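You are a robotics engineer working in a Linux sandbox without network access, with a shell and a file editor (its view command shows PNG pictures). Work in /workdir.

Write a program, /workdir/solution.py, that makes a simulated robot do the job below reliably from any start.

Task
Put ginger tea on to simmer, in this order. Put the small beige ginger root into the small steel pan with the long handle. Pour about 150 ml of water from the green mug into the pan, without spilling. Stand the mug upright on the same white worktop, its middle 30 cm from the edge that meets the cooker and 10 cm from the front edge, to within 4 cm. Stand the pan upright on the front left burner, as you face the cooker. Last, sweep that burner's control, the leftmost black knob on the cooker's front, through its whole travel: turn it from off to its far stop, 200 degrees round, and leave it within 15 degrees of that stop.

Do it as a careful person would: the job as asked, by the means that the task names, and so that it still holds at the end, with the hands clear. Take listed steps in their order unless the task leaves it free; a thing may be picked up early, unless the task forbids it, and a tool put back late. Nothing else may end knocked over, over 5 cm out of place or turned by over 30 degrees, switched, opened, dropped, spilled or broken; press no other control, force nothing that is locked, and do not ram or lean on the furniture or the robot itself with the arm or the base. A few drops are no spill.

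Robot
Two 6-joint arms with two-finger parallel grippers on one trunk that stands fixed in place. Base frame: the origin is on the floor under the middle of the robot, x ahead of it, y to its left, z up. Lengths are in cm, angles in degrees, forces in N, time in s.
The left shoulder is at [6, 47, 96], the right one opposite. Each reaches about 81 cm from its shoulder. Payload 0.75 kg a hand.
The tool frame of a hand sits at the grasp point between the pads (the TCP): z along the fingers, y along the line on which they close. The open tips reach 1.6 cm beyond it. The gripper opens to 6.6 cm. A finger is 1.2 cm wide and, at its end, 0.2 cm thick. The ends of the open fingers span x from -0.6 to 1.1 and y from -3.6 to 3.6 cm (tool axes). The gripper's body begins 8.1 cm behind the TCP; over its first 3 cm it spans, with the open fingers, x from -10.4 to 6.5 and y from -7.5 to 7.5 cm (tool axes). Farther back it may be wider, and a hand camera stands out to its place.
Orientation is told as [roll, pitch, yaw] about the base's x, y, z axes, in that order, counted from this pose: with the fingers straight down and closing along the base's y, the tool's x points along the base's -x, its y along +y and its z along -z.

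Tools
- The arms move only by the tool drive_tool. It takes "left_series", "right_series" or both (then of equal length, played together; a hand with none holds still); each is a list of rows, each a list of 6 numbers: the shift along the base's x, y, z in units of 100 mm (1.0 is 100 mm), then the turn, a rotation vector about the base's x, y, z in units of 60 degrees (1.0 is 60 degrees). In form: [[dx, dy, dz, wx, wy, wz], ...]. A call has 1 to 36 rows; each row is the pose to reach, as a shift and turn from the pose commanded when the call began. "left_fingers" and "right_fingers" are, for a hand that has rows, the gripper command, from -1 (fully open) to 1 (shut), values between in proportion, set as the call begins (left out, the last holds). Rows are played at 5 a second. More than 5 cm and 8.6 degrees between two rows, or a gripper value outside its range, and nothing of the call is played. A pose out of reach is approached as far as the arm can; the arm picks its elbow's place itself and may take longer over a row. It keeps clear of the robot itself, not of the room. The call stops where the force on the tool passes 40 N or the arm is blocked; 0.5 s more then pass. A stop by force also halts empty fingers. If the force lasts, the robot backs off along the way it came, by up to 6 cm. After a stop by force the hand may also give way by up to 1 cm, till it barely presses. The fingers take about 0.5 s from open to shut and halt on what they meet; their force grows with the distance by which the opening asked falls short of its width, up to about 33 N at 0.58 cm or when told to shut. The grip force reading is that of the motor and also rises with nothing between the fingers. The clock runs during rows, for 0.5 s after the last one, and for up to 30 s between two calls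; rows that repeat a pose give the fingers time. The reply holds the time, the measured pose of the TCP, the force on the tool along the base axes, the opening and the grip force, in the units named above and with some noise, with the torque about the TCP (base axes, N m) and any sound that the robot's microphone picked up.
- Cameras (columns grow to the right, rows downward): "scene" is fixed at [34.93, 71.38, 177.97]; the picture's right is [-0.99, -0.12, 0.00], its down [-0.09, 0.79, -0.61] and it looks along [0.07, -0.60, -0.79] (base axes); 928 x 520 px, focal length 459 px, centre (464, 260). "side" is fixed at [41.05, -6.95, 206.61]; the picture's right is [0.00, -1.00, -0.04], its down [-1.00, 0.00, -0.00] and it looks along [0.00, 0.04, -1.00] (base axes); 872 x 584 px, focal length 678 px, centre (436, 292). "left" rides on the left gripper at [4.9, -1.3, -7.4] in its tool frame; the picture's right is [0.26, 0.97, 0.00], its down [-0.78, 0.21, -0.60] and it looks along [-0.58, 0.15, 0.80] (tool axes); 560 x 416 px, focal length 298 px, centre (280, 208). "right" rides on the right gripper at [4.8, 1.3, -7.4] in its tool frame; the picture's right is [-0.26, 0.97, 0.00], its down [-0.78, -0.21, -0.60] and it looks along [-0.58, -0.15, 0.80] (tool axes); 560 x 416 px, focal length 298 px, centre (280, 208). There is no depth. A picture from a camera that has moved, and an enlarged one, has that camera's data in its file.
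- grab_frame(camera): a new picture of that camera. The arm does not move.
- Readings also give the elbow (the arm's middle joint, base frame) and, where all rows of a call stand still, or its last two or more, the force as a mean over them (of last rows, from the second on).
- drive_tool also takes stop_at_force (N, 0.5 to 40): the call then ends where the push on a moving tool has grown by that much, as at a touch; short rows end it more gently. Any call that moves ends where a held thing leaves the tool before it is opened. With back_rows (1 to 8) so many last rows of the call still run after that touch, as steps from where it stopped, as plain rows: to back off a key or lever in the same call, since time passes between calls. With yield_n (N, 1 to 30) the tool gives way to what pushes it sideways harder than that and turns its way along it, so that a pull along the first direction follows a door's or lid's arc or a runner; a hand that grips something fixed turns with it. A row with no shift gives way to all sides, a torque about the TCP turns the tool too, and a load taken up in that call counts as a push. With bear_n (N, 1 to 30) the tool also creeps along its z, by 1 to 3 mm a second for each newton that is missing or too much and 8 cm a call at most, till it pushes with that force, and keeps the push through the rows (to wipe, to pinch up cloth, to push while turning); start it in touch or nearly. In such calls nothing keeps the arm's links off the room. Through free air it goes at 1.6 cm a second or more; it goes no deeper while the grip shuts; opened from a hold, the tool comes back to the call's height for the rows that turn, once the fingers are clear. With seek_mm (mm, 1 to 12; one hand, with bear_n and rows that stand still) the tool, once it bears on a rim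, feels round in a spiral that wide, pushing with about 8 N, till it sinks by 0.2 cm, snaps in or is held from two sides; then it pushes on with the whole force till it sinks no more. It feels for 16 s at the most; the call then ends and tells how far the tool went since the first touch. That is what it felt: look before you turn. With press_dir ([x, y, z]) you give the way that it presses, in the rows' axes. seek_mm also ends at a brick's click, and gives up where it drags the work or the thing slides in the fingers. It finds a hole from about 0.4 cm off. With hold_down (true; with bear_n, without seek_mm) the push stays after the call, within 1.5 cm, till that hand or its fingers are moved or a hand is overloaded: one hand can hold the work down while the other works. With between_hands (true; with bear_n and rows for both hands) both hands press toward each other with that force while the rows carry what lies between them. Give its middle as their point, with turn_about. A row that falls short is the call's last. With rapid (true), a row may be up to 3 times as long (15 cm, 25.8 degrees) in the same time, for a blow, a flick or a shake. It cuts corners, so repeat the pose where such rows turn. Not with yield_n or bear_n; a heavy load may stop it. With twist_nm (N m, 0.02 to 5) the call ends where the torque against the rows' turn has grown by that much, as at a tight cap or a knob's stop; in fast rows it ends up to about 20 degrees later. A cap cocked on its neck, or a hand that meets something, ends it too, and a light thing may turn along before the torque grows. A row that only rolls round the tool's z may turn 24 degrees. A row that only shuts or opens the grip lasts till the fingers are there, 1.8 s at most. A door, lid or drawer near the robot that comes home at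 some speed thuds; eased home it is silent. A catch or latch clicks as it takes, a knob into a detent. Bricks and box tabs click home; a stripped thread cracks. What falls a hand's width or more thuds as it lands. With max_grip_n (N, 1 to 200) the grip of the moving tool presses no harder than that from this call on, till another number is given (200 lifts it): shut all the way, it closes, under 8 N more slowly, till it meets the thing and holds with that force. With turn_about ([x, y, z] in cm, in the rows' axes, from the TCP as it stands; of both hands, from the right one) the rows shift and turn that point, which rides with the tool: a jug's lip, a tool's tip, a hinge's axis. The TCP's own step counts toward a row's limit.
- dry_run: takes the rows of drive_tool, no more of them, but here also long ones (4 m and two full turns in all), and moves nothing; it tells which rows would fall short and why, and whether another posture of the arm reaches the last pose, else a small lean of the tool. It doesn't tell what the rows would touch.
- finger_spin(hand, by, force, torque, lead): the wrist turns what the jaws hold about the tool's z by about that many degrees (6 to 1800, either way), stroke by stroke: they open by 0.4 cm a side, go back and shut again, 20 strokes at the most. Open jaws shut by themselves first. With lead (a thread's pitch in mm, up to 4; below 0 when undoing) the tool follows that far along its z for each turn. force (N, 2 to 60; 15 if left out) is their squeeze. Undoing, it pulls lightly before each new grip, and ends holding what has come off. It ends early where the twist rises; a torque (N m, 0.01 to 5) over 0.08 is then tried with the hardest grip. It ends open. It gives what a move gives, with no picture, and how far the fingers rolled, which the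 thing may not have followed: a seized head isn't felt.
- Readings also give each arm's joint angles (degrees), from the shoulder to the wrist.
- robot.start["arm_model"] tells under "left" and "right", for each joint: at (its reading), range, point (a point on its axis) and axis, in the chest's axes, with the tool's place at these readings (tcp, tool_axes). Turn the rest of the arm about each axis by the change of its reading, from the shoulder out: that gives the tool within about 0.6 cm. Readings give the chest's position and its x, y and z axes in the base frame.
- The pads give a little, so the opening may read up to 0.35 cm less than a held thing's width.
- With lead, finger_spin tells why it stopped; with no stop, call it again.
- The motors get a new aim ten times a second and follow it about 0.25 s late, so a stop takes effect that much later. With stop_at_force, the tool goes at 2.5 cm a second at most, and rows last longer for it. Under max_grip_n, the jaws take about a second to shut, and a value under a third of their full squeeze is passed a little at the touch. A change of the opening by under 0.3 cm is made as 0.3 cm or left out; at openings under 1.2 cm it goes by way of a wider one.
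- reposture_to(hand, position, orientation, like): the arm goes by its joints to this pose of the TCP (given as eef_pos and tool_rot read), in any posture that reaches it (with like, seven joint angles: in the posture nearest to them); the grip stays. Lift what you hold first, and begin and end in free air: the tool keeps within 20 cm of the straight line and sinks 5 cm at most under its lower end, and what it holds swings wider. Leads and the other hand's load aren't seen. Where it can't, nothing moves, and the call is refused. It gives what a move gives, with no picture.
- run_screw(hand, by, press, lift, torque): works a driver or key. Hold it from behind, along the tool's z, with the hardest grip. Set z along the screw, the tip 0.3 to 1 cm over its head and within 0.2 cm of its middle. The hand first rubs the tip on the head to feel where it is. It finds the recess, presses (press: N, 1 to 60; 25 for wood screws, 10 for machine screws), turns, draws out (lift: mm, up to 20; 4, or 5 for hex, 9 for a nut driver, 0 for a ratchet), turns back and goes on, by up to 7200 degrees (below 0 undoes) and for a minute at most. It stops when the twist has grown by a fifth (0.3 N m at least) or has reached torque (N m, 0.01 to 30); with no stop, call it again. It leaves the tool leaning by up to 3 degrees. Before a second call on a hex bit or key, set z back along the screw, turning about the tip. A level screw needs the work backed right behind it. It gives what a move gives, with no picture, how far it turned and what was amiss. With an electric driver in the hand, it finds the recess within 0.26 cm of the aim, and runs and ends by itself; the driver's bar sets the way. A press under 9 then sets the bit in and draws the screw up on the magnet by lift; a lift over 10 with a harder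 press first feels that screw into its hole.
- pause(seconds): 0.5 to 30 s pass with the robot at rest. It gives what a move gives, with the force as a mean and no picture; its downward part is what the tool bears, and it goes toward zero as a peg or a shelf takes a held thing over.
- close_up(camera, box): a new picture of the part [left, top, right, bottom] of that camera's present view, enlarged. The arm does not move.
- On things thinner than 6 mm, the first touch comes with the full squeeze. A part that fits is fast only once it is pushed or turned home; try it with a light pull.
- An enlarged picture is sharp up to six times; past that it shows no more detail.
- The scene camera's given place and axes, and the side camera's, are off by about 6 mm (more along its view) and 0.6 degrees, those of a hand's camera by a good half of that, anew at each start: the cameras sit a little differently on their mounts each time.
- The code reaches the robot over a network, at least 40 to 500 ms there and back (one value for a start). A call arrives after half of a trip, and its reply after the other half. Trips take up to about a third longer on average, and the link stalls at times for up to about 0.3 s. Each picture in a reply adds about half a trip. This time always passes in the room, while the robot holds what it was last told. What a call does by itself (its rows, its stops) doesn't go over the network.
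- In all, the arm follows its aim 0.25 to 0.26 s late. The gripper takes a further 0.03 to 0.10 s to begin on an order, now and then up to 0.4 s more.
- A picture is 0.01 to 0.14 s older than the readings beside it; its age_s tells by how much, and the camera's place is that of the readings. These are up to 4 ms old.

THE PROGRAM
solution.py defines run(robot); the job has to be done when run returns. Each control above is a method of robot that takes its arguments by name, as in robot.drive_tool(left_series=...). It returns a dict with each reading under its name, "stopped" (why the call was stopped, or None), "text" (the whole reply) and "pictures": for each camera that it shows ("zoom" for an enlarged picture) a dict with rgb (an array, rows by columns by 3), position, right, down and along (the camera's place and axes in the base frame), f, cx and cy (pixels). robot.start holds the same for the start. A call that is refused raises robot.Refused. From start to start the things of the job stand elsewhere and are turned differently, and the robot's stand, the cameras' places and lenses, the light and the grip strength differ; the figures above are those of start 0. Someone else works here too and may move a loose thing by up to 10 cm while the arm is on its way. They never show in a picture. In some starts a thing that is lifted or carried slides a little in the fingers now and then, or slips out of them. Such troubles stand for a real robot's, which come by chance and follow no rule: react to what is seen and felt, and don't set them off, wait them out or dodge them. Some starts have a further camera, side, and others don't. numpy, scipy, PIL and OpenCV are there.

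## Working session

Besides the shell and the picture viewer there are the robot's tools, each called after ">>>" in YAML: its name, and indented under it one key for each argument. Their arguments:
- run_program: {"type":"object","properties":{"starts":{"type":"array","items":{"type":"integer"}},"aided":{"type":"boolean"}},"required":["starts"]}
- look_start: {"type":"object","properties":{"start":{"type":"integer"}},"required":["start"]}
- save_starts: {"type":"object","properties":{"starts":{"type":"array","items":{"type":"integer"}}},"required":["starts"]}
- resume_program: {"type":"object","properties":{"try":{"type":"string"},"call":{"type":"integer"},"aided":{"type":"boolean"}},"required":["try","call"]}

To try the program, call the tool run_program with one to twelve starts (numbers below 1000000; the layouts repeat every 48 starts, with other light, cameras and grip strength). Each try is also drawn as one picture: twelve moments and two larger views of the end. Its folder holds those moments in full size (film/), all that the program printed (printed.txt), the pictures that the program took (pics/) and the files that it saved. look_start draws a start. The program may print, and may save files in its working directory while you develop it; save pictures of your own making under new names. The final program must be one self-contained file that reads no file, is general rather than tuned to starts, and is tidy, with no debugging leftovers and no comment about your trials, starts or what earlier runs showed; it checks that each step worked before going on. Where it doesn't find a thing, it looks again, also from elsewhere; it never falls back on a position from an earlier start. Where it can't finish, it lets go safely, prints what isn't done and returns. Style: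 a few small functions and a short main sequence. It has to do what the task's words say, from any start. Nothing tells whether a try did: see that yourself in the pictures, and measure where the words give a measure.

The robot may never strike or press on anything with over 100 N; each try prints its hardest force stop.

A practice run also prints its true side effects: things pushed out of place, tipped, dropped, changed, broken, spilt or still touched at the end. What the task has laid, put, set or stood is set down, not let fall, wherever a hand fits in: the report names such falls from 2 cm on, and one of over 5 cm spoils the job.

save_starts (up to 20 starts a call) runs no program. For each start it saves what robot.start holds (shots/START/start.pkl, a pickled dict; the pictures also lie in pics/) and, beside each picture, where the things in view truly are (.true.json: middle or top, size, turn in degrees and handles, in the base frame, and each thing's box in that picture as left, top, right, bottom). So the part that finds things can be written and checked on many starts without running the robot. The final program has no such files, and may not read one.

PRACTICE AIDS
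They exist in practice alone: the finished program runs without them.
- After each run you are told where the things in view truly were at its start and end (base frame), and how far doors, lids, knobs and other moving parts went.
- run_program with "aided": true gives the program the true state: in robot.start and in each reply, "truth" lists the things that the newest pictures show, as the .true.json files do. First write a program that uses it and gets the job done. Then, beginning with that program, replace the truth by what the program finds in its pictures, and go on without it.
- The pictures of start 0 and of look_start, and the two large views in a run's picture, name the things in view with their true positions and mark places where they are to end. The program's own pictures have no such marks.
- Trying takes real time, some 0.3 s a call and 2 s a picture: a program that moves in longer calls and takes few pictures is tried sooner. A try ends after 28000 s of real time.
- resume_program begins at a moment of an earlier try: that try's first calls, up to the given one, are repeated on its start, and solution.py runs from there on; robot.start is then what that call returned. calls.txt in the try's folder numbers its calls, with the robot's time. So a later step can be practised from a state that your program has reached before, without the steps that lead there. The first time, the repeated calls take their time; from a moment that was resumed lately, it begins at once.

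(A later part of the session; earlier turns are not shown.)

View /workdir/dev/a.png

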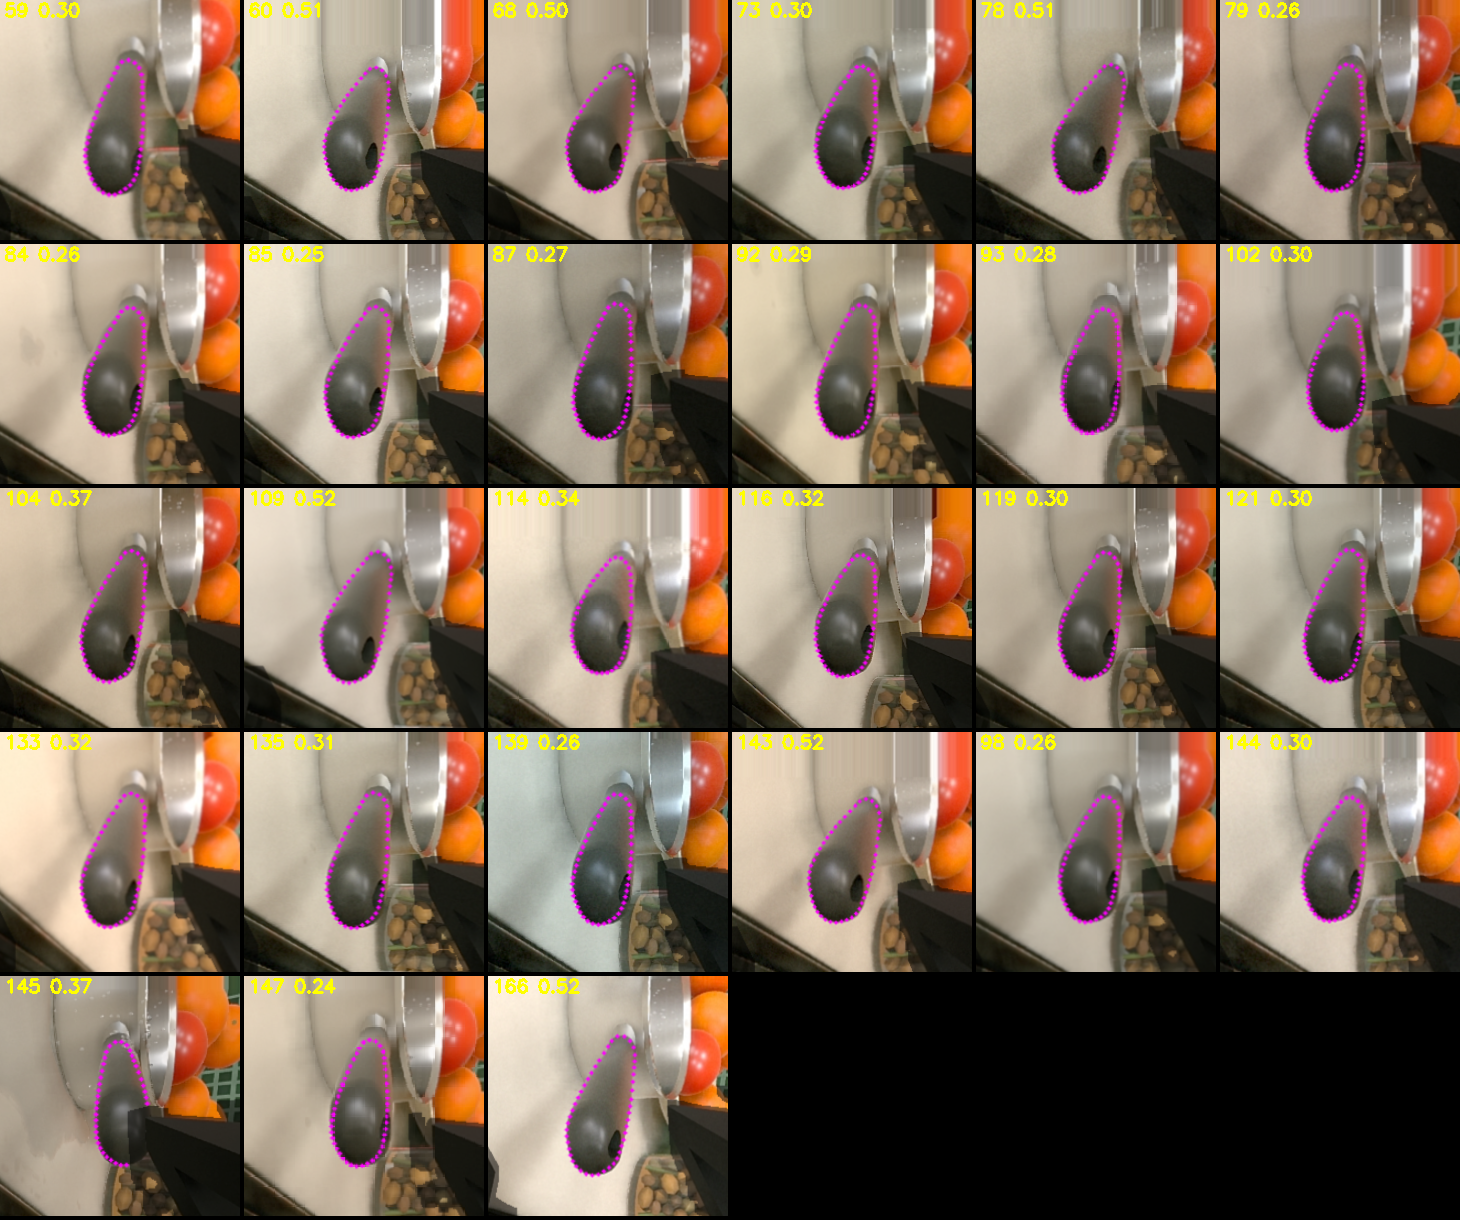

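```bash
cd /workdir; cat src/i_pan.py; cat dev/mk.sh; wc -l src/*
```

```text
# ---------------------------------------------------------------- the pan

def burner_views(hand, place):
    for distance, dip in ((24, 85), (17, 70), (30, 75)):
        hand.hover(place, distance, dip)
        yield hand.look()


def find_burner(kitchen):
    """The middle of the burner nearest to the worktop's corner, level with its grate."""
    near = np.r_[kitchen.corner + [15, -17, 0.2], 0, 0, 0]
    for view in burner_views(kitchen.right, near[:3] - 2 * X):
        ring = search(view, burner_model, near, grid((8, 8, 0), 0.25), [0], 0.35)
        print('burner', ring[:3] - kitchen.corner, contrast(view, burner_model, ring, np.zeros((1, 3)), 0.35), turn_of(kitchen.right.skew))  #dbg
        if contrast(view, burner_model, ring, np.zeros((1, 3)), 0.35)[0] > 0.55:
            return np.r_[ring[:2], GRATE_Z]
    raise Setback("the burner wasn't found")


def pan_grip(pan, dip, back=0.0, above=0.0, roll=90):
    """One finger lies along the top of the handle and one under it, so that the pan can't swing down."""
    place = pan[:3] + (15.5 + back) * heading(pan[3]) + (7.3 + 0.24 * back + above) * Z
    return place, aim(pan[3] + 180, dip) @ turn(Z * roll)


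def take_pan(kitchen):
    """The hand dips more than the handle slopes, so that its body clears the cooker's grate."""
    hand = kitchen.right

    def go_and_look(pan):
        hand.travel(*first_in_reach(hand.side, (pan_grip(pan, dip, 8.5, 7, roll=0) for dip in (50, 45, 40, 35, 30))))
        return hand.look()

    pan, _ = kitchen.inspect(hand, PAN, go_and_look)
    hand.move(*pan_grip(pan, 32, 11, 3), speed=14)
    hand.move(*pan_grip(pan, 27, 9), speed=6, within=0.4)
    show(hand, 'near')  #dbg
    view = hand.look()
    seen = search(view, pan_handle_end_on, pan, grid((1.8, 1.8, 1.5), 0.3), [0], 0.2)
    seen, score = fit([view], pan_handle_end_on, seen, [0.5, 0.5, 0.5, 0, 0, 0], 0.4)
    print('handle', seen[:3] - pan[:3], round(score, 2), turn_of(hand.skew))  #dbg
    if score < 0.15:
        raise Setback("the pan's handle isn't before the fingers")
    for back in (8, 2):
        hand.move(*pan_grip(seen, 27, back), speed=5, within=0.4)
    hand.move(*pan_grip(seen, 27), speed=3)
    print('at handle', hand.place - pan_grip(seen, 27)[0], hand.reading('wrist_force'))  #dbg
    hand.grasp(PAN, seen, 200)
    show(hand, 'grip'); print(true_tilt(hand, PAN))  #dbg
    return seen[:2] - pan[:2]


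def lift_pan(kitchen):
    """A stretched arm can't lift the pan, so it slides it nearer first, short of the cooker."""
    hand, pan = kitchen.right, kitchen.poses["pan"]
    back = heading(pan[3])
    slide = min(norm(hand.span) - 46, (pan[1] - kitchen.corner[1] - PAN_RADIUS - 2) / max(-back[1], 0.1))
    if slide > 0:
        hand.move(hand.place + slide * back + Z, speed=4)
        hand.taken_at = hand.place, hand.axes
        kitchen.poses["pan"] = pan + np.r_[slide * back, 0, 0, 0]
    hand.move(hand.place + 6 * Z + 1.5 * back, speed=5, within=8)
    hand.move(hand.place + 10 * Z + 3 * back, turn(np.cross(Z, back) * 12) @ hand.axes, speed=6, within=3)
    show(hand, 'lifted'); print(true_tilt(hand, PAN))  #dbg


def stand_pan(kitchen, shift):
    """The pan hangs a little nose down from the fingers; it comes level again as it is lowered."""
    hand, goal = kitchen.right, np.r_[kitchen.burner[:2] + shift, GRATE_Z, HANDLE_COURSE, 0, 0]
    hand.set_down(*pan_grip(goal, 15, above=0.4))
    print('down', true_tilt(hand, PAN))  #dbg
    kitchen.poses["pan"] = goal
    hand.let_go(-10 * hand.axes[:, 2])


def pan_on_cooker(kitchen):
    """Where the pan stands near the burner. Its black handle is lost against the cooker."""
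    for view in burner_views(kitchen.right, kitchen.burner):
        pan = find(view, BOWL, np.r_[kitchen.burner, 0], grid((11, 11, 0), 0.35), near_by=True)
        print('off burner', LOG[-1][1][:3] - kitchen.burner, round(LOG[-1][2], 2))  #dbg
        if pan is not None:
            return pan[:3]
    kitchen.locate(PAN)
    raise Setback("the pan is still on the worktop")


def nudge_pan(kitchen, pan):
    """The shut fingers dip into the pan, well above the water, and draw it by its wall to the burner's middle."""
    hand, way = kitchen.right, heading(bearing(kitchen.burner - pan))
    inside, middle = (np.r_[place[:2], pan[2] + PAN_HEIGHT - 0.9] for place in (pan, kitchen.burner))
    course = bearing(middle - SHOULDERS[hand.side])
    _, axes = first_in_reach(hand.side, ((middle + 5 * way, aim(course, dip)) for dip in range(75, 50, -5)))
    fingers = hand_cloud(0) @ axes.T
    end = middle + (PAN_RADIUS - (fingers[fingers[:, 2] < 1] @ way).max()) * way
    hand.travel(inside + 7 * Z, axes)
    hand.move(inside + 3 * Z, axes, speed=4, within=0.6, right_fingers=1)
    for place in (inside, end, middle + 2 * Z):
        hand.creep(place, axes)
    hand.move(middle + 10 * Z, axes, speed=8)
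    hand.fingers(6.6)


def put_pan(kitchen):
    if kitchen.poses["pan"][1] > kitchen.corner[1]:
        kitchen.burner = find_burner(kitchen)
        shift = take_pan(kitchen)
        lift_pan(kitchen)
        stand_pan(kitchen, shift)
    for near_enough in (2.3, 2.8, 3.5):
        pan = pan_on_cooker(kitchen)
        if norm(pan[:2] - kitchen.burner[:2]) < near_enough:
            return
        nudge_pan(kitchen, pan)
    raise Setback("the pan doesn't stand on the burner's middle")
#!/bin/bash
# mk.sh exp.py : src/[a-y]_*.py + dev/x.py + exp ; mk.sh dev : all + aids ; no argument: the final program
cd /workdir
if [ $# -eq 0 ]; then cat src/[a-z]_*.py | grep -v '#dbg$' > solution.py
elif [ "$1" = dev ]; then cat src/[a-z]_*.py dev/x.py > solution.py
else cat src/[a-y]_*.py dev/x.py "$@" > solution.py; fi
python3 -m py_compile solution.py && echo built
   89 src/a_geom.py
  252 src/b_view.py
  144 src/c_models.py
  270 src/d_arm.py
   34 src/e_find.py
   98 src/f_kitchen.py
   93 src/g_ginger.py
  189 src/h_mug.py
  116 src/i_pan.py
   63 src/k_knob.py
   41 src/z_main.py
 1389 total
```

```bash
cd /workdir; cat src/h_mug.py; cat src/z_main.py
```

```text
# ---------------------------------------------------------------- the water

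def water_depth(view, mug):
    """How far below the rim the bluish waterline shows on the mug's far wall, and how plainly."""
    red, _, blue = np.moveaxis(np.log(view.rgb + 5), -1, 0)
    depths = np.arange(0.8, MUG_DEPTH + 0.5, 0.025)
    rim = mug[:3] + MUG_HEIGHT * Z + MUG_BORE * heading(bearing(mug[:3] - view.eye) + np.linspace(-85, 85, 41))

    def strongest_step(lean):
        tint = sample(2 * blue - 3 * red, view.project(rim + depths[:, None, None] * (lean - Z))).mean(1)
        step = ndimage.gaussian_filter1d(tint, 3, order=1, mode="nearest") * 7.5
        return depths[step.argmax()], step.max() * np.exp(-0.5 * (norm(lean) / 0.12) ** 2)
    return max(map(strongest_step, grid((0.085, 0.085, 0), 0.01)), key=lambda found: found[1])


def tilt_holding(volume):
    """The tilt at which the mug just holds so many ml."""
    return np.interp(volume, (0, 154, 207, 260, 342), (80, 54, 45, 31, 0))


def measure_water(kitchen):
    """How many ml the mug holds, by three looks; None if no waterline shows. Notes the mug's best pose."""
    hand, volumes, fits = kitchen.left, [], []
    for distance in (21, 17, 14):
        mug, view = kitchen.look_down(hand, MUG, 2.5 * X + 7 * Z, distance, 86)
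        zoomed = hand.close_up(view, mug[:3] + 7 * Z, 5)
        mug, score = fit([view, zoomed], mug_model, mug, [1, 1, 1, 5, 0, 0], 0.3)
        fits.append((mug, score))
        depth, plain = water_depth(zoomed, mug)
        print('water', mug[:4], round(score, 2), 'depth', round(depth, 2), round(plain, 2), 'ml', round((MUG_DEPTH - depth) * np.pi * MUG_BORE ** 2))  #dbg
        if score > 0.27 and plain > np.interp(depth, (5, 7.5), (0.25, 0.1)):
            volumes.append((MUG_DEPTH - depth) * np.pi * MUG_BORE ** 2)
    kitchen.poses["mug"] = max(fits, key=lambda found: found[1])[0]
    return np.median(volumes) if volumes else None


def mug_grip(mug, back):
    """One finger goes through the ear, rolled to its slant, so that the mug stays hooked if the grip slackens."""
    axes = axes_of(mug) @ turn(17 * Y) @ aim(108, 26)
    return placed(np.array([7.05, 0, 4.95]), mug) + (3.1 - back) * axes[:, 2], axes


def hooked(axes):
    """How the mug sits in the hand when it has these axes there: the ear's bend is between the fingers."""
    return -axes @ [7.0, 0, 5.5] - Z, axes


def take_mug(kitchen):
    """Scoops the mug up: with the fingers pointing up a little, its weight keeps the ear on them.

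    Gives how far the arm's readings in this posture are off those with which it looks from above.
    """
    hand, mug = kitchen.left, kitchen.poses["mug"]
    hand.travel(*mug_grip(mug, 10.7))
    for back, reach in ((6.7, 2.4), (3.5, 1)):
        view = hand.look()
        spots = [mug, *candidates(view, mug_model, mug, grid([reach] * 3, 0.3), [0], 0.3, 3)]
        mug, score = best_fit(view, mug_model, spots, [2, 2, 2, 0.5, 0.5, 0.5], 0.6)
        print('near', mug, round(score, 2), turn_of(hand.skew))  #dbg
        if score < 0.3:
            raise Setback("the mug isn't before the fingers")
        hand.move(*mug_grip(mug, back), speed=5, within=0.25, left_fingers=0.12)
    shift, kitchen.poses["mug"] = mug[:3] - kitchen.poses["mug"][:3], mug
    hand.move(*mug_grip(mug, 0), speed=3, left_fingers=0.35)
    hand.grasp(MUG, mug, 200)
    hand.hold = hooked(HOOKED_AXES)
    hand.move(hand.place + 11 * Z, tipped_up(hand.axes, CARRYING_TIP), speed=6, within=1.5)
    return shift


def pouring_pose(hand, pan, tilt, rise=0.0):
    """The mug's lowest edge is over the pan as well as its lip, for water runs down to it.

    The wrist rolls to the left; a mug that has slid in the fingers leans some other way, which is left to it.
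    """
    course = bearing(pan[:3] - SHOULDERS[hand.side])
    rolled = turn(-heading(course) * tilt) @ turn(Z * (course + 246)) @ HOOKED_AXES.T @ hand.hold[1]
    toward = heading(bearing(rolled[:, 2]))
    lean = turn(np.cross(Z, toward) * tilt)
    aside = MUG_HEIGHT / 2 * np.sin(np.radians(max(tilt, 30))) + 0.6
    edge = pan[:3] - aside * toward - 0.3 * rise * heading(course) + (PAN_HEIGHT + 0.6 + rise) * Z
    return hand.bringing(edge - MUG_RADIUS * lean @ toward, turn(swing_between(rolled[:, 2], lean @ Z)) @ rolled)


def check_pan(kitchen, view):
    stands = kitchen.poses["pan"]
    handle, score = fit([view.without_cooker(kitchen.corner)], pan_handle, stands, [2, 2, 0, 0, 0, 0])
    print('handle', round(norm(handle[:2] - stands[:2]), 1), round(score, 2), end=' ')  #dbg
    if score < 0.2 or norm(handle[:2] - stands[:2]) > 2:
        raise Setback("the pan has been moved")


def watch_mug(kitchen, pan):
    """The right hand's camera tells how the mug leans in the left hand. Gives the pan's place for that arm."""
    hand, stands = kitchen.left, kitchen.poses["pan"]
    shift = np.r_[stands[:3] - pan[:3], 0, 0, 0]
    view = kitchen.right.look(level=False)
    check_pan(kitchen, view)
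    view = kitchen.right.close_up(view, placed(5 * Z, hand.held_pose() + shift), 11)
    slips = [(0, pitch, roll) for pitch in range(-10, 40, 10) for roll in (-10, 0, 10)]
    spots = [spot for slip in slips
             for spot in candidates(view, mug_body, hand.held_pose(turn(slip)) + shift, grid([3] * 3, 0.5), [0], 0.5, 3)]
    mug, _ = best_fit(view, mug_body, spots, [2, 2, 2, 0, 12, 12], 0.8)
    mug, score = fit([view], mug_body, mug, [2, 2, 2, 0, 12, 12], 0.5)
    if score < 0.3:
        raise Setback("the mug doesn't show in the hand")
    hand.hold = hooked(turn(swing_between(HOOKED_AXES[:, 2], hand.axes.T @ axes_of(mug)[:, 2])) @ HOOKED_AXES)
    middles = placed(4.75 * Z, hand.held_pose()), placed(4.75 * Z, mug)
    new = stands + np.r_[middles[0] - middles[1], 0, 0, 0]  #dbg
    print('watch', round(score, 2), 'tilt', round(norm(mug[4:]), 1), 'slid', turn_of(hand.hold[1] @ HOOKED_AXES.T).round(), 'pan', (new[:3] - pan[:3]).round(1), true_tilt(hand, MUG), *(true_error(hand, np.r_[mug[:3], hand.held_pose()[3:]], stands) or ()))  #dbg
    return stands + np.r_[middles[0] - middles[1], 0, 0, 0]


def tip_mug(hand, pan, goal, step, rise=lambda tilt: 0):
    """Tilts the mug over the pan, `step` degrees a row."""
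    for _ in range(3):
        tilt = norm(hand.held_pose()[4:])
        tilts = np.linspace(tilt, goal, int(abs(goal - tilt) / step) + 2)[1:]
        first, *rest = (pouring_pose(hand, pan, t, rise(t)) for t in (*tilts, goal))
        hand.play(between((hand.place, hand.axes), first, 1, 4) + rest)
        if abs(norm(hand.held_pose()[4:]) - goal) < 4:
            return
    raise Setback("the mug can't be tilted")


def pour(kitchen, volume):
    hand, pan = kitchen.left, kitchen.poses["pan"]
    ready, last = tilt_holding(volume) - 9, tilt_holding(kitchen.water_to_keep) - 0.5
    place, axes = pouring_pose(hand, pan, 20, rise=4.5)
    hand.move(np.r_[hand.place[:2], place[2] - 2], speed=6)
    hand.move(place, axes, speed=9, within=1.5)
    show(hand)  #dbg
    for rise in (2, 0.3):
        pan = watch_mug(kitchen, pan)
        hand.move(*pouring_pose(hand, pan, ready, rise), speed=6, within=0.6)
    for goal in ((ready + last) / 2, last):
        pan = watch_mug(kitchen, pan)
        tip_mug(hand, pan, goal, 1.0)
    hand.call("pause", seconds=2)
    show(hand); watch_mug(kitchen, pan); print('aimed', round(last, 1))  #dbg
    tip_mug(hand, pan, 20, 3.8, lambda tilt: min(4, max(last - tilt, 0) / 8))
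    watch_mug(kitchen, pan)


def stand_mug(kitchen, goal):
    """The tool comes down as it took the mug, which lands on its edge and is rolled upright as the grip eases."""
    hand = kitchen.left
    stand = np.r_[goal[:2] - 0.9 * heading(EAR_COURSE)[:2], kitchen.poses["mug"][2], EAR_COURSE, 0, 0]
    place, axes = hand.taken_at
    axes = turn(Z * (EAR_COURSE - bearing(axes @ HOOKED_AXES[:, 0]))) @ axes
    place = np.r_[(placed(7 * X, stand) + axes[:, 2])[:2], place[2]]
    landing = tipped_up(axes, np.clip(angle_between(Z, axes @ hand.hold[1][:, 2]) - 22, 0, 14))
    hanging = pose_of(place + landing @ hand.hold[0], landing @ hand.hold[1])
    shift = np.r_[stand[:2] - hanging[:2], max(stand[2] - placed(MUG.cloud, hanging)[:, 2].min() - 0.6, 0)]
    if norm(hand.held_pose()[4:]) > 32:
        hand.move(hand.place + 4 * Z, speed=6)
    hand.move(np.r_[(place + shift)[:2], hand.place[2]], tipped_up(axes, CARRYING_TIP), speed=8)
    hand.set_down(place + shift, landing)
    show(hand); print(shift, true_tilt(hand, MUG))  #dbg
    hand.move(place, axes, speed=2, left_fingers=0.45)
    print('rolled', hand.place - place, true_tilt(hand, MUG))  #dbg
    kitchen.poses["mug"] = stand
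    hand.let_go(-7 * hand.axes[:, 2])


def add_water(kitchen):
    goal = kitchen.corner + [10, 30, 0]
    for _ in range(4):
        volume = measure_water(kitchen)
        if kitchen.water_to_keep is None:
            if volume is None:
                raise Setback("no water shows in the mug")
            kitchen.water_to_keep = volume - 150
        short = volume is not None and volume > kitchen.water_to_keep + 30
        if not short and norm(placed(0.9 * X, kitchen.poses["mug"])[:2] - goal[:2]) < 2.3:
            print('poured', kitchen.water_to_keep + 150 - (volume or 0))  #dbg
            return kitchen.park()
        if short:
            kitchen.overlook_pan()
        shift = take_mug(kitchen)
        try:
            if short:
                pour(kitchen, volume)
        finally:
            if kitchen.left.load:
                stand_mug(kitchen, goal + shift)
    raise Setback("the mug isn't emptied enough or isn't in its place")


# ---------------------------------------------------------------- the job

def clear_hands(kitchen):
    for hand in (kitchen.left, kitchen.right):
        for _ in range(3):
            try:
                hand.withdraw()
                break
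            except Exception as trouble:
                print(f"Setback: {trouble}")


def attempt(kitchen, step, things):
    """Tries a step a few times. Whatever goes wrong, the hands withdraw, and these things are sought anew."""
    for number in range(6):
        try:
            if number and things:
                kitchen.locate(*things)
            step(kitchen)
            return True
        except Exception as trouble:
            print(f"Setback: {trouble}")
            if not isinstance(trouble, Setback): import traceback; builtins.print(traceback.format_exc()[-700:])  #dbg
            clear_hands(kitchen)
    return False


def run(robot):
    START.update(robot.start)  #dbg
    kitchen = Kitchen(robot)
    steps = [("finding the things", Kitchen.survey, ()),
             ("the ginger into the pan", put_ginger, (MUG, PAN)),
             ("the water into the pan and the mug to its place", add_water, (MUG, PAN)),
             ("the pan onto the burner", put_pan, ()),
             ("the knob to its far stop", turn_knob, ())]
    while steps and attempt(kitchen, *steps[0][1:]):
        steps.pop(0)
    clear_hands(kitchen)
    print("Not done: " + "; ".join(step[0] for step in steps) if steps else "Done.")
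```

```bash
cd /workdir; cat src/a_geom.py src/b_view.py
```

```text
"""Ginger tea: ginger into the pan, water from the mug, mug aside, pan on the burner, knob round.

Lengths are in cm, angles in degrees, places in the robot's base frame.
"""
import copy
from collections import namedtuple
from itertools import chain, product

import cv2
import numpy as np
from scipy import ndimage
from scipy.spatial import ConvexHull, cKDTree
from scipy.spatial.transform import Rotation

X, Y, Z = np.eye(3)
FINGERS_DOWN = np.diag([-1.0, 1.0, -1.0])

SHOULDERS = {"left": np.array([6.0, 47.0, 96.0]), "right": np.array([6.0, -47.0, 96.0])}
UPPER_ARM, FOREARM, HAND_LENGTH, ELBOW_OFFSET = 30.6, 30.0, 20.0, 11.25
FULL_STRETCH = 58.5
CAMERA_PLACE = np.array([4.9, 0, -7.4])
JOINT_RANGE = np.array([(-175, 175), (-104, 70), (0, 0), (2, 178), (-175, 175), (-105, 126), (-175, 175)])

WORKTOP_Z, GRATE_Z, CLEAR_Z = 91.4, 94.6, 108.0
MUG_RADIUS, MUG_BORE, MUG_HEIGHT, MUG_DEPTH, EAR_COURSE = 3.87, 3.5, 9.5, 8.9, 162
HOOKED_AXES, CARRYING_TIP = Rotation.from_rotvec([62, -95, -72], degrees=True).as_matrix(), 32
PAN_RADIUS, PAN_HEIGHT, HANDLE_COURSE = 6.8, 6.9, -125
DIAL_RADIUS, KNOB_TRAVEL = 3.1, 200


# ---------------------------------------------------------------- geometry

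def norm(v):
    return np.linalg.norm(v, axis=-1)


def unit(v):
    v = np.asarray(v, float)
    return v / norm(v)[..., None]


def heading(angle):
    """Level unit vector(s) at this angle from the base's x axis."""
    a = np.radians(angle)
    return np.stack([np.cos(a), np.sin(a), np.zeros_like(a)], -1)


def bearing(v):
    return np.degrees(np.arctan2(v[1], v[0]))


def wrap(angle):
    return (angle + 180) % 360 - 180


def turn(vector):
    """Rotation matrix of a rotation vector."""
    return Rotation.from_rotvec(vector, degrees=True).as_matrix()


def turn_of(matrix):
    return Rotation.from_matrix(matrix).as_rotvec(degrees=True)


def angle_between(a, b):
    return np.degrees(np.arccos(np.clip(unit(a) @ unit(b), -1, 1)))


def swing_between(a, b):
    """The shortest rotation vector that turns one direction into another."""
    axis = np.cross(a, b)
    return axis / max(norm(axis), 1e-9) * angle_between(a, b)


def tool_axes(along, closing):
    z = unit(along)
    y = unit(closing - z * (closing @ z))
    return np.column_stack([np.cross(y, z), y, z])


def tipped_up(axes, angle):
    return turn(angle * unit(np.cross(axes[:, 2], Z))) @ axes


def aim(course, dip):
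    """Tool axes that point along a course, dipped below level, the jaws closing level."""
    d = np.radians(dip)
    return tool_axes(heading(course) * np.cos(d) - Z * np.sin(d), heading(course + 90))


# ---------------------------------------------------------------- pictures

def sample(image, pixels):
    return ndimage.map_coordinates(image, [pixels[..., 1] - 0.5, pixels[..., 0] - 0.5], order=1, mode="nearest")


class View:
    """A picture with its camera; `hidden` marks the pixels that the hand's own fingers cover."""

    def __init__(self, picture):
        self.rgb = np.asarray(picture["rgb"], np.float32)
        self.eye = np.array(picture["position"], float)
        self.axes = np.array([picture[k] for k in ("right", "down", "along")], float)
        self.f, self.centre = picture["f"], np.array([picture["cx"], picture["cy"]], float)
        self.size = np.array(self.rgb.shape[1::-1])
        self.hidden = np.zeros(self.rgb.shape[:2], np.uint8)
        self.maps = {}

    def project(self, points):
        c = (points - self.eye) @ self.axes.T
        return self.centre + self.f * c[..., :2] / np.maximum(c[..., 2:], 0.05)

    def rays(self, pixels):
        return unit((pixels - self.centre) / self.f @ self.axes[:2] + self.axes[2])

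    def scale(self, points):
        """Pixels to the cm at these points."""
        return self.f / np.maximum((points - self.eye) @ self.axes[2], 1.0)

    def box(self, place, radius):
        """A part of the picture, of the picture's shape, that holds this much round a place."""
        half = np.minimum(radius * self.scale(place) * self.size / self.size[1], self.size / 2)
        middle = np.clip(self.project(place), half, self.size - half)
        return np.r_[middle - half, middle + half].round().astype(int).tolist()

    def shows(self, pixels):
        inside = np.all((pixels > 1) & (pixels < self.size - 1), -1)
        u, v = np.moveaxis(np.clip(pixels, 0, self.size - 1).astype(int), -1, 0)
        return inside & (self.hidden[v, u] == 0)

    def read(self, quality, pixels):
        """How green, dark, ... the picture is at these pixels, for the light that falls there."""
        if quality not in self.maps:
            light = cv2.blur(self.rgb.mean(2), (61, 61)) + 25
            channels = np.moveaxis(cv2.GaussianBlur(self.rgb, (0, 0), 0.7), -1, 0)
            self.maps[quality] = QUALITIES[quality](*channels) / light
        return sample(self.maps[quality], pixels)

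    def without_cooker(self, corner):
        """The same view with all to the right of the worktop hidden."""
        view = copy.copy(self)
        rays = self.rays(np.dstack(np.meshgrid(*(np.arange(n) + 0.5 for n in self.size))))
        beside = self.eye[1] + rays[..., 1] * (corner[2] - self.eye[2]) / np.minimum(rays[..., 2], -1e-3)
        view.hidden = self.hidden | (beside < corner[1] + 0.8)
        return view

    def hide(self, points):
        outline = self.project(points).clip(-5000, 5000).astype(np.int32)
        cv2.fillConvexPoly(self.hidden, cv2.convexHull(outline), 1)

    def hide_fingers(self, tcp, axes, opening):
        ribs = [(1.8, -0.8, 0.8, -0.15, 0.45), (-3.5, -3.5, 2.3, 0.2, 2.7), (-5.5, -4.6, 3.1, 0.4, 3.1),
                (-7.0, -4.6, 3.0, 0.5, 3.1)]
        for side in (-1, 1):
            corners = np.array([(x, side * (opening / 2 + y), z)
                                for z, *box in ribs for x in box[:2] for y in box[2:]])
            self.hide(tcp + corners @ axes.T)
        smooth = cv2.medianBlur(self.rgb.astype(np.uint8), 5).astype(float)
        grey = (smooth.max(2) < 150) & (np.ptp(smooth, axis=2) < 12 + 0.33 * smooth.max(2))
        self.hidden = cv2.dilate(cv2.dilate(self.hidden, np.ones((9, 9))) & grey, np.ones((9, 9)))

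    def rotate(self, rotation, pivot):
        self.eye = pivot + rotation @ (self.eye - pivot)
        self.axes = self.axes @ rotation.T


QUALITIES = {
    "green": lambda r, g, b: 3 * np.maximum(g - r, -0.1 * g),
    "dark": lambda r, g, b: -0.45 * (r + g + b),
    "tan": lambda r, g, b: 2.5 * np.minimum(0.8 * r - b, 4 * (g - 0.5 * r)),
    "pale": lambda r, g, b: 3 * r,
    "white": lambda r, g, b: 1.3 * np.minimum(np.minimum(r, g), b),
}


def squaring_turn(view, doubt):
    """The rotation that makes the room's straight edges in a view run along the base axes."""
    grey = np.sqrt(view.rgb.mean(2) * 255).astype(np.uint8)
    found = cv2.createLineSegmentDetector().detect(grey)[0]
    if found is None:
        return np.eye(3)
    ends = found.reshape(-1, 2, 2) + 0.5
    length = norm(ends[:, 1] - ends[:, 0])
    keep = (length > 12) & view.shows(ends.mean(1))
    if keep.sum() < 5:
        return np.eye(3)
    rays, length = view.rays(ends[keep]), length[keep]
    normals = unit(np.cross(rays[:, 0], rays[:, 1]))
    noise = np.hypot(0.5 / length, 0.004)[:, None] * np.sqrt(1 - unit(rays.sum(1)) ** 2).clip(0.2)
    doubt = np.radians(doubt)
    steps = np.linspace(-2.4, 2.4, 15) * doubt
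    tries = np.stack(np.meshgrid(steps, steps, steps), -1).reshape(-1, 3)
    misses = (normals + np.cross(tries[:, None], normals)) / (noise + 0.17 * doubt)
    votes = np.exp(-0.5 * (misses ** 2).min(2)) @ np.minimum(length, 80)
    best = Rotation.from_rotvec(tries[np.argmax(votes * np.exp(-0.02 * (norm(tries) / doubt) ** 2))])
    each = np.arange(len(normals))
    for width in (4, 3, 3, 2, 1.5, 1.5, 1.5):
        n = best.apply(normals)
        axis = np.abs(n / noise).argmin(1)
        miss = (n / noise)[each, axis]
        slope = np.cross(n, np.eye(3)[axis]) / noise[each, axis, None]
        weighted = slope.T / (1 + (miss / width) ** 2) ** 2
        step = np.linalg.solve(weighted @ slope + np.eye(3) / doubt ** 2,
                               weighted @ miss + best.as_rotvec() / doubt ** 2)
        best = Rotation.from_rotvec(-step) * best
    return best.as_matrix()


# ---------------------------------------------------------------- fitting outlines to pictures
# A pose is [x, y, z, yaw, lean about x, lean about y]. A model takes the camera's place in the
# thing's own frame and gives the edges seen from there.

Edge = namedtuple("Edge", "points inward seen quality")


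def axes_of(pose):
    return turn([pose[4], pose[5], 0]) @ turn(Z * pose[3])


def pose_of(place, axes):
    lean = swing_between(Z, axes[:, 2])
    return np.r_[place, bearing(turn(-lean) @ axes[:, 0]), lean[:2]]


def curve_edge(points, inward, eye, quality, seen=True):
    """An edge along a curve; the quality is higher on the side that `inward` points to."""
    across = unit(np.cross(np.gradient(points, axis=0), points - eye))
    across *= np.where((across * inward).sum(1) < 0, -1, 1)[:, None]
    return Edge(points, across, np.broadcast_to(seen, len(points)), quality)


def bar_edges(spine, half_width, half_depth, eye, quality):
    """Both sides of a bar of oval section whose spine lies in the x-z plane."""
    along = unit(np.gradient(spine, axis=0))
    across = unit(np.cross(along, spine - eye))
    reach = np.hypot(half_width * across[:, 1], half_depth * (across * np.cross(along, Y)).sum(1))
    return [Edge(spine + s * reach[:, None] * across, -s * across, np.ones(len(spine), bool), quality)
            for s in (1, -1)]


def hull_edge(points, eye, quality):
    """The outline of a convex body."""
    sight = aim(bearing(points.mean(0) - eye), angle_between(Z, points.mean(0) - eye) - 90)
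    local = (points - eye) @ sight
    flat = local[:, :2] / np.maximum(local[:, 2:], 0.5)
    corners = ConvexHull(flat).vertices
    corners = np.r_[corners, corners[0]]
    length = np.r_[0, np.cumsum(norm(np.diff(flat[corners], axis=0)))]
    at = np.linspace(0, length[-1], 48, endpoint=False)
    outline = np.column_stack([np.interp(at, length, column) for column in points[corners].T])
    return curve_edge(outline, points.mean(0) - outline, eye, quality)


def resample(table, count):
    table = np.array(table, float)
    at = np.linspace(0, len(table) - 1, count)
    return np.column_stack([np.interp(at, np.arange(len(table)), column) for column in table.T])


def placed_edges(view, model, pose):
    axes = axes_of(pose)
    return [Edge(pose[:3] + e.points @ axes.T, e.inward @ axes.T, e.seen, e.quality)
            for e in model((view.eye - pose[:3]) @ axes)]


def contrast(view, model, pose, shifts, margin):
    """For each shift of the pose, how plainly the picture shows the model's outline (at most 1)."""
    total, count, expected = 0, 0, 0
    for edge in placed_edges(view, model, pose):
        points, step = edge.points[edge.seen] + shifts[:, None], margin * edge.inward[edge.seen]
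        inner, outer = view.project(points + step), view.project(points - step)
        rise = view.read(edge.quality.strip("~"), inner) - view.read(edge.quality.strip("~"), outer)
        rise = 0.5 * np.tanh(np.abs(rise) * 3) if "~" in edge.quality else np.tanh(rise * 1.5)
        shown = view.shows(inner) & view.shows(outer)
        total, count, expected = total + (rise * shown).sum(1), count + shown.sum(1), expected + len(edge.seen)
    return total / np.maximum(0.5 * (count + expected), 1)


def grid(reach, step):
    """Shifts of up to `reach` along x, y and z."""
    lines = [np.arange(-int(r / s), int(r / s) + 1) * s for r, s in zip(reach, np.broadcast_to(step, 3))]
    return np.stack(np.meshgrid(*lines), -1).reshape(-1, 3)


def candidates(view, model, pose, shifts, yaws, margin, count):
    """The best few, well apart, of all these shifts and turns of a pose."""
    poses = [pose + np.r_[0, 0, 0, yaw, 0, 0] for yaw in yaws]
    scores = np.array([contrast(view, model, p, shifts, margin) for p in poses])
    found = []
    for _ in range(count):
        i, j = np.unravel_index(scores.argmax(), scores.shape)
        found.append(poses[i] + np.r_[shifts[j], 0, 0, 0])
        scores[:, norm(shifts - shifts[j]) < 1.5] = -1
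    return found


def search(view, model, pose, shifts, yaws, margin):
    return candidates(view, model, pose, shifts, yaws, margin, 1)[0]


def edge_offsets(view, edge, reach):
    """How far inward of each point of an edge the picture has a step, and how clear that is."""
    offsets = np.linspace(-1.5, 1.5, 31) * reach
    pixels = view.project(edge.points[:, None] + offsets[:, None] * edge.inward[:, None])
    profile = view.read(edge.quality.strip("~"), pixels)
    width = np.clip(1.0 / np.median(view.scale(edge.points)) / (0.1 * reach), 1.2, 4)
    rise = ndimage.gaussian_filter1d(profile, width, order=1, mode="nearest") * width * 2.5
    rise = np.abs(rise) if "~" in edge.quality else rise
    peak = (rise * np.exp(-0.5 * (offsets / reach) ** 2))[:, 2:-2].argmax(1) + 2
    before, at, after = (rise[np.arange(len(peak)), peak + k] for k in (-1, 0, 1))
    exact = peak + np.clip(0.5 * (after - before) / np.maximum(2 * at - before - after, 1e-6), -1, 1)
    clear = np.clip((at - 0.05) / 0.15, 0, 1)
    return (exact - 15) * 0.1 * reach, clear, edge.seen & view.shows(pixels[:, 10:21]).all(1)


def fit(views, model, pose, doubt, reach=0.8):
    """Settles a pose on the edges in the views. Gives it with the share of the outline that agrees."""
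    start, doubt = np.array(pose, float), np.array(doubt, float)
    pose, free = start.copy(), np.flatnonzero(doubt)
    for reach in reach * np.array([1, 1, 0.7, 0.5, 0.35, 0.25, 0.25]):
        slopes, misses, weights, counted, seen = [], [], [], [], 0
        spins = np.radians([turn_of(axes_of(pose + 0.01 * step) @ axes_of(pose).T) * 100 for step in np.eye(6)[3:]])
        for view in views:
            for edge in placed_edges(view, model, pose):
                near = max(reach, 2 / np.median(view.scale(edge.points)))
                miss, clear, shown = edge_offsets(view, edge, near)
                slopes.append(np.c_[edge.inward, np.cross(edge.points - pose[:3], edge.inward) @ spins.T][:, free])
                misses.append(miss)
                weights.append(clear * shown / (1 + (2 * miss / near) ** 2) ** 2)
                counted.append(shown)
                seen += edge.seen.sum()
        slope, miss, weight = np.vstack(slopes), np.concatenate(misses), np.concatenate(weights)
        weighted, prior = slope.T * weight / 0.15 ** 2, 1 / doubt[free] ** 2
        pose[free] += np.linalg.solve(weighted @ slope + np.diag(prior),
                                      weighted @ miss - prior * (pose - start)[free])
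    return pose, weight.sum() / max(np.concatenate(counted).sum(), 0.5 * seen)


def best_fit(view, model, poses, doubt, reach):
    return max((fit([view], model, pose, doubt, reach) for pose in poses), key=lambda found: found[1])
```

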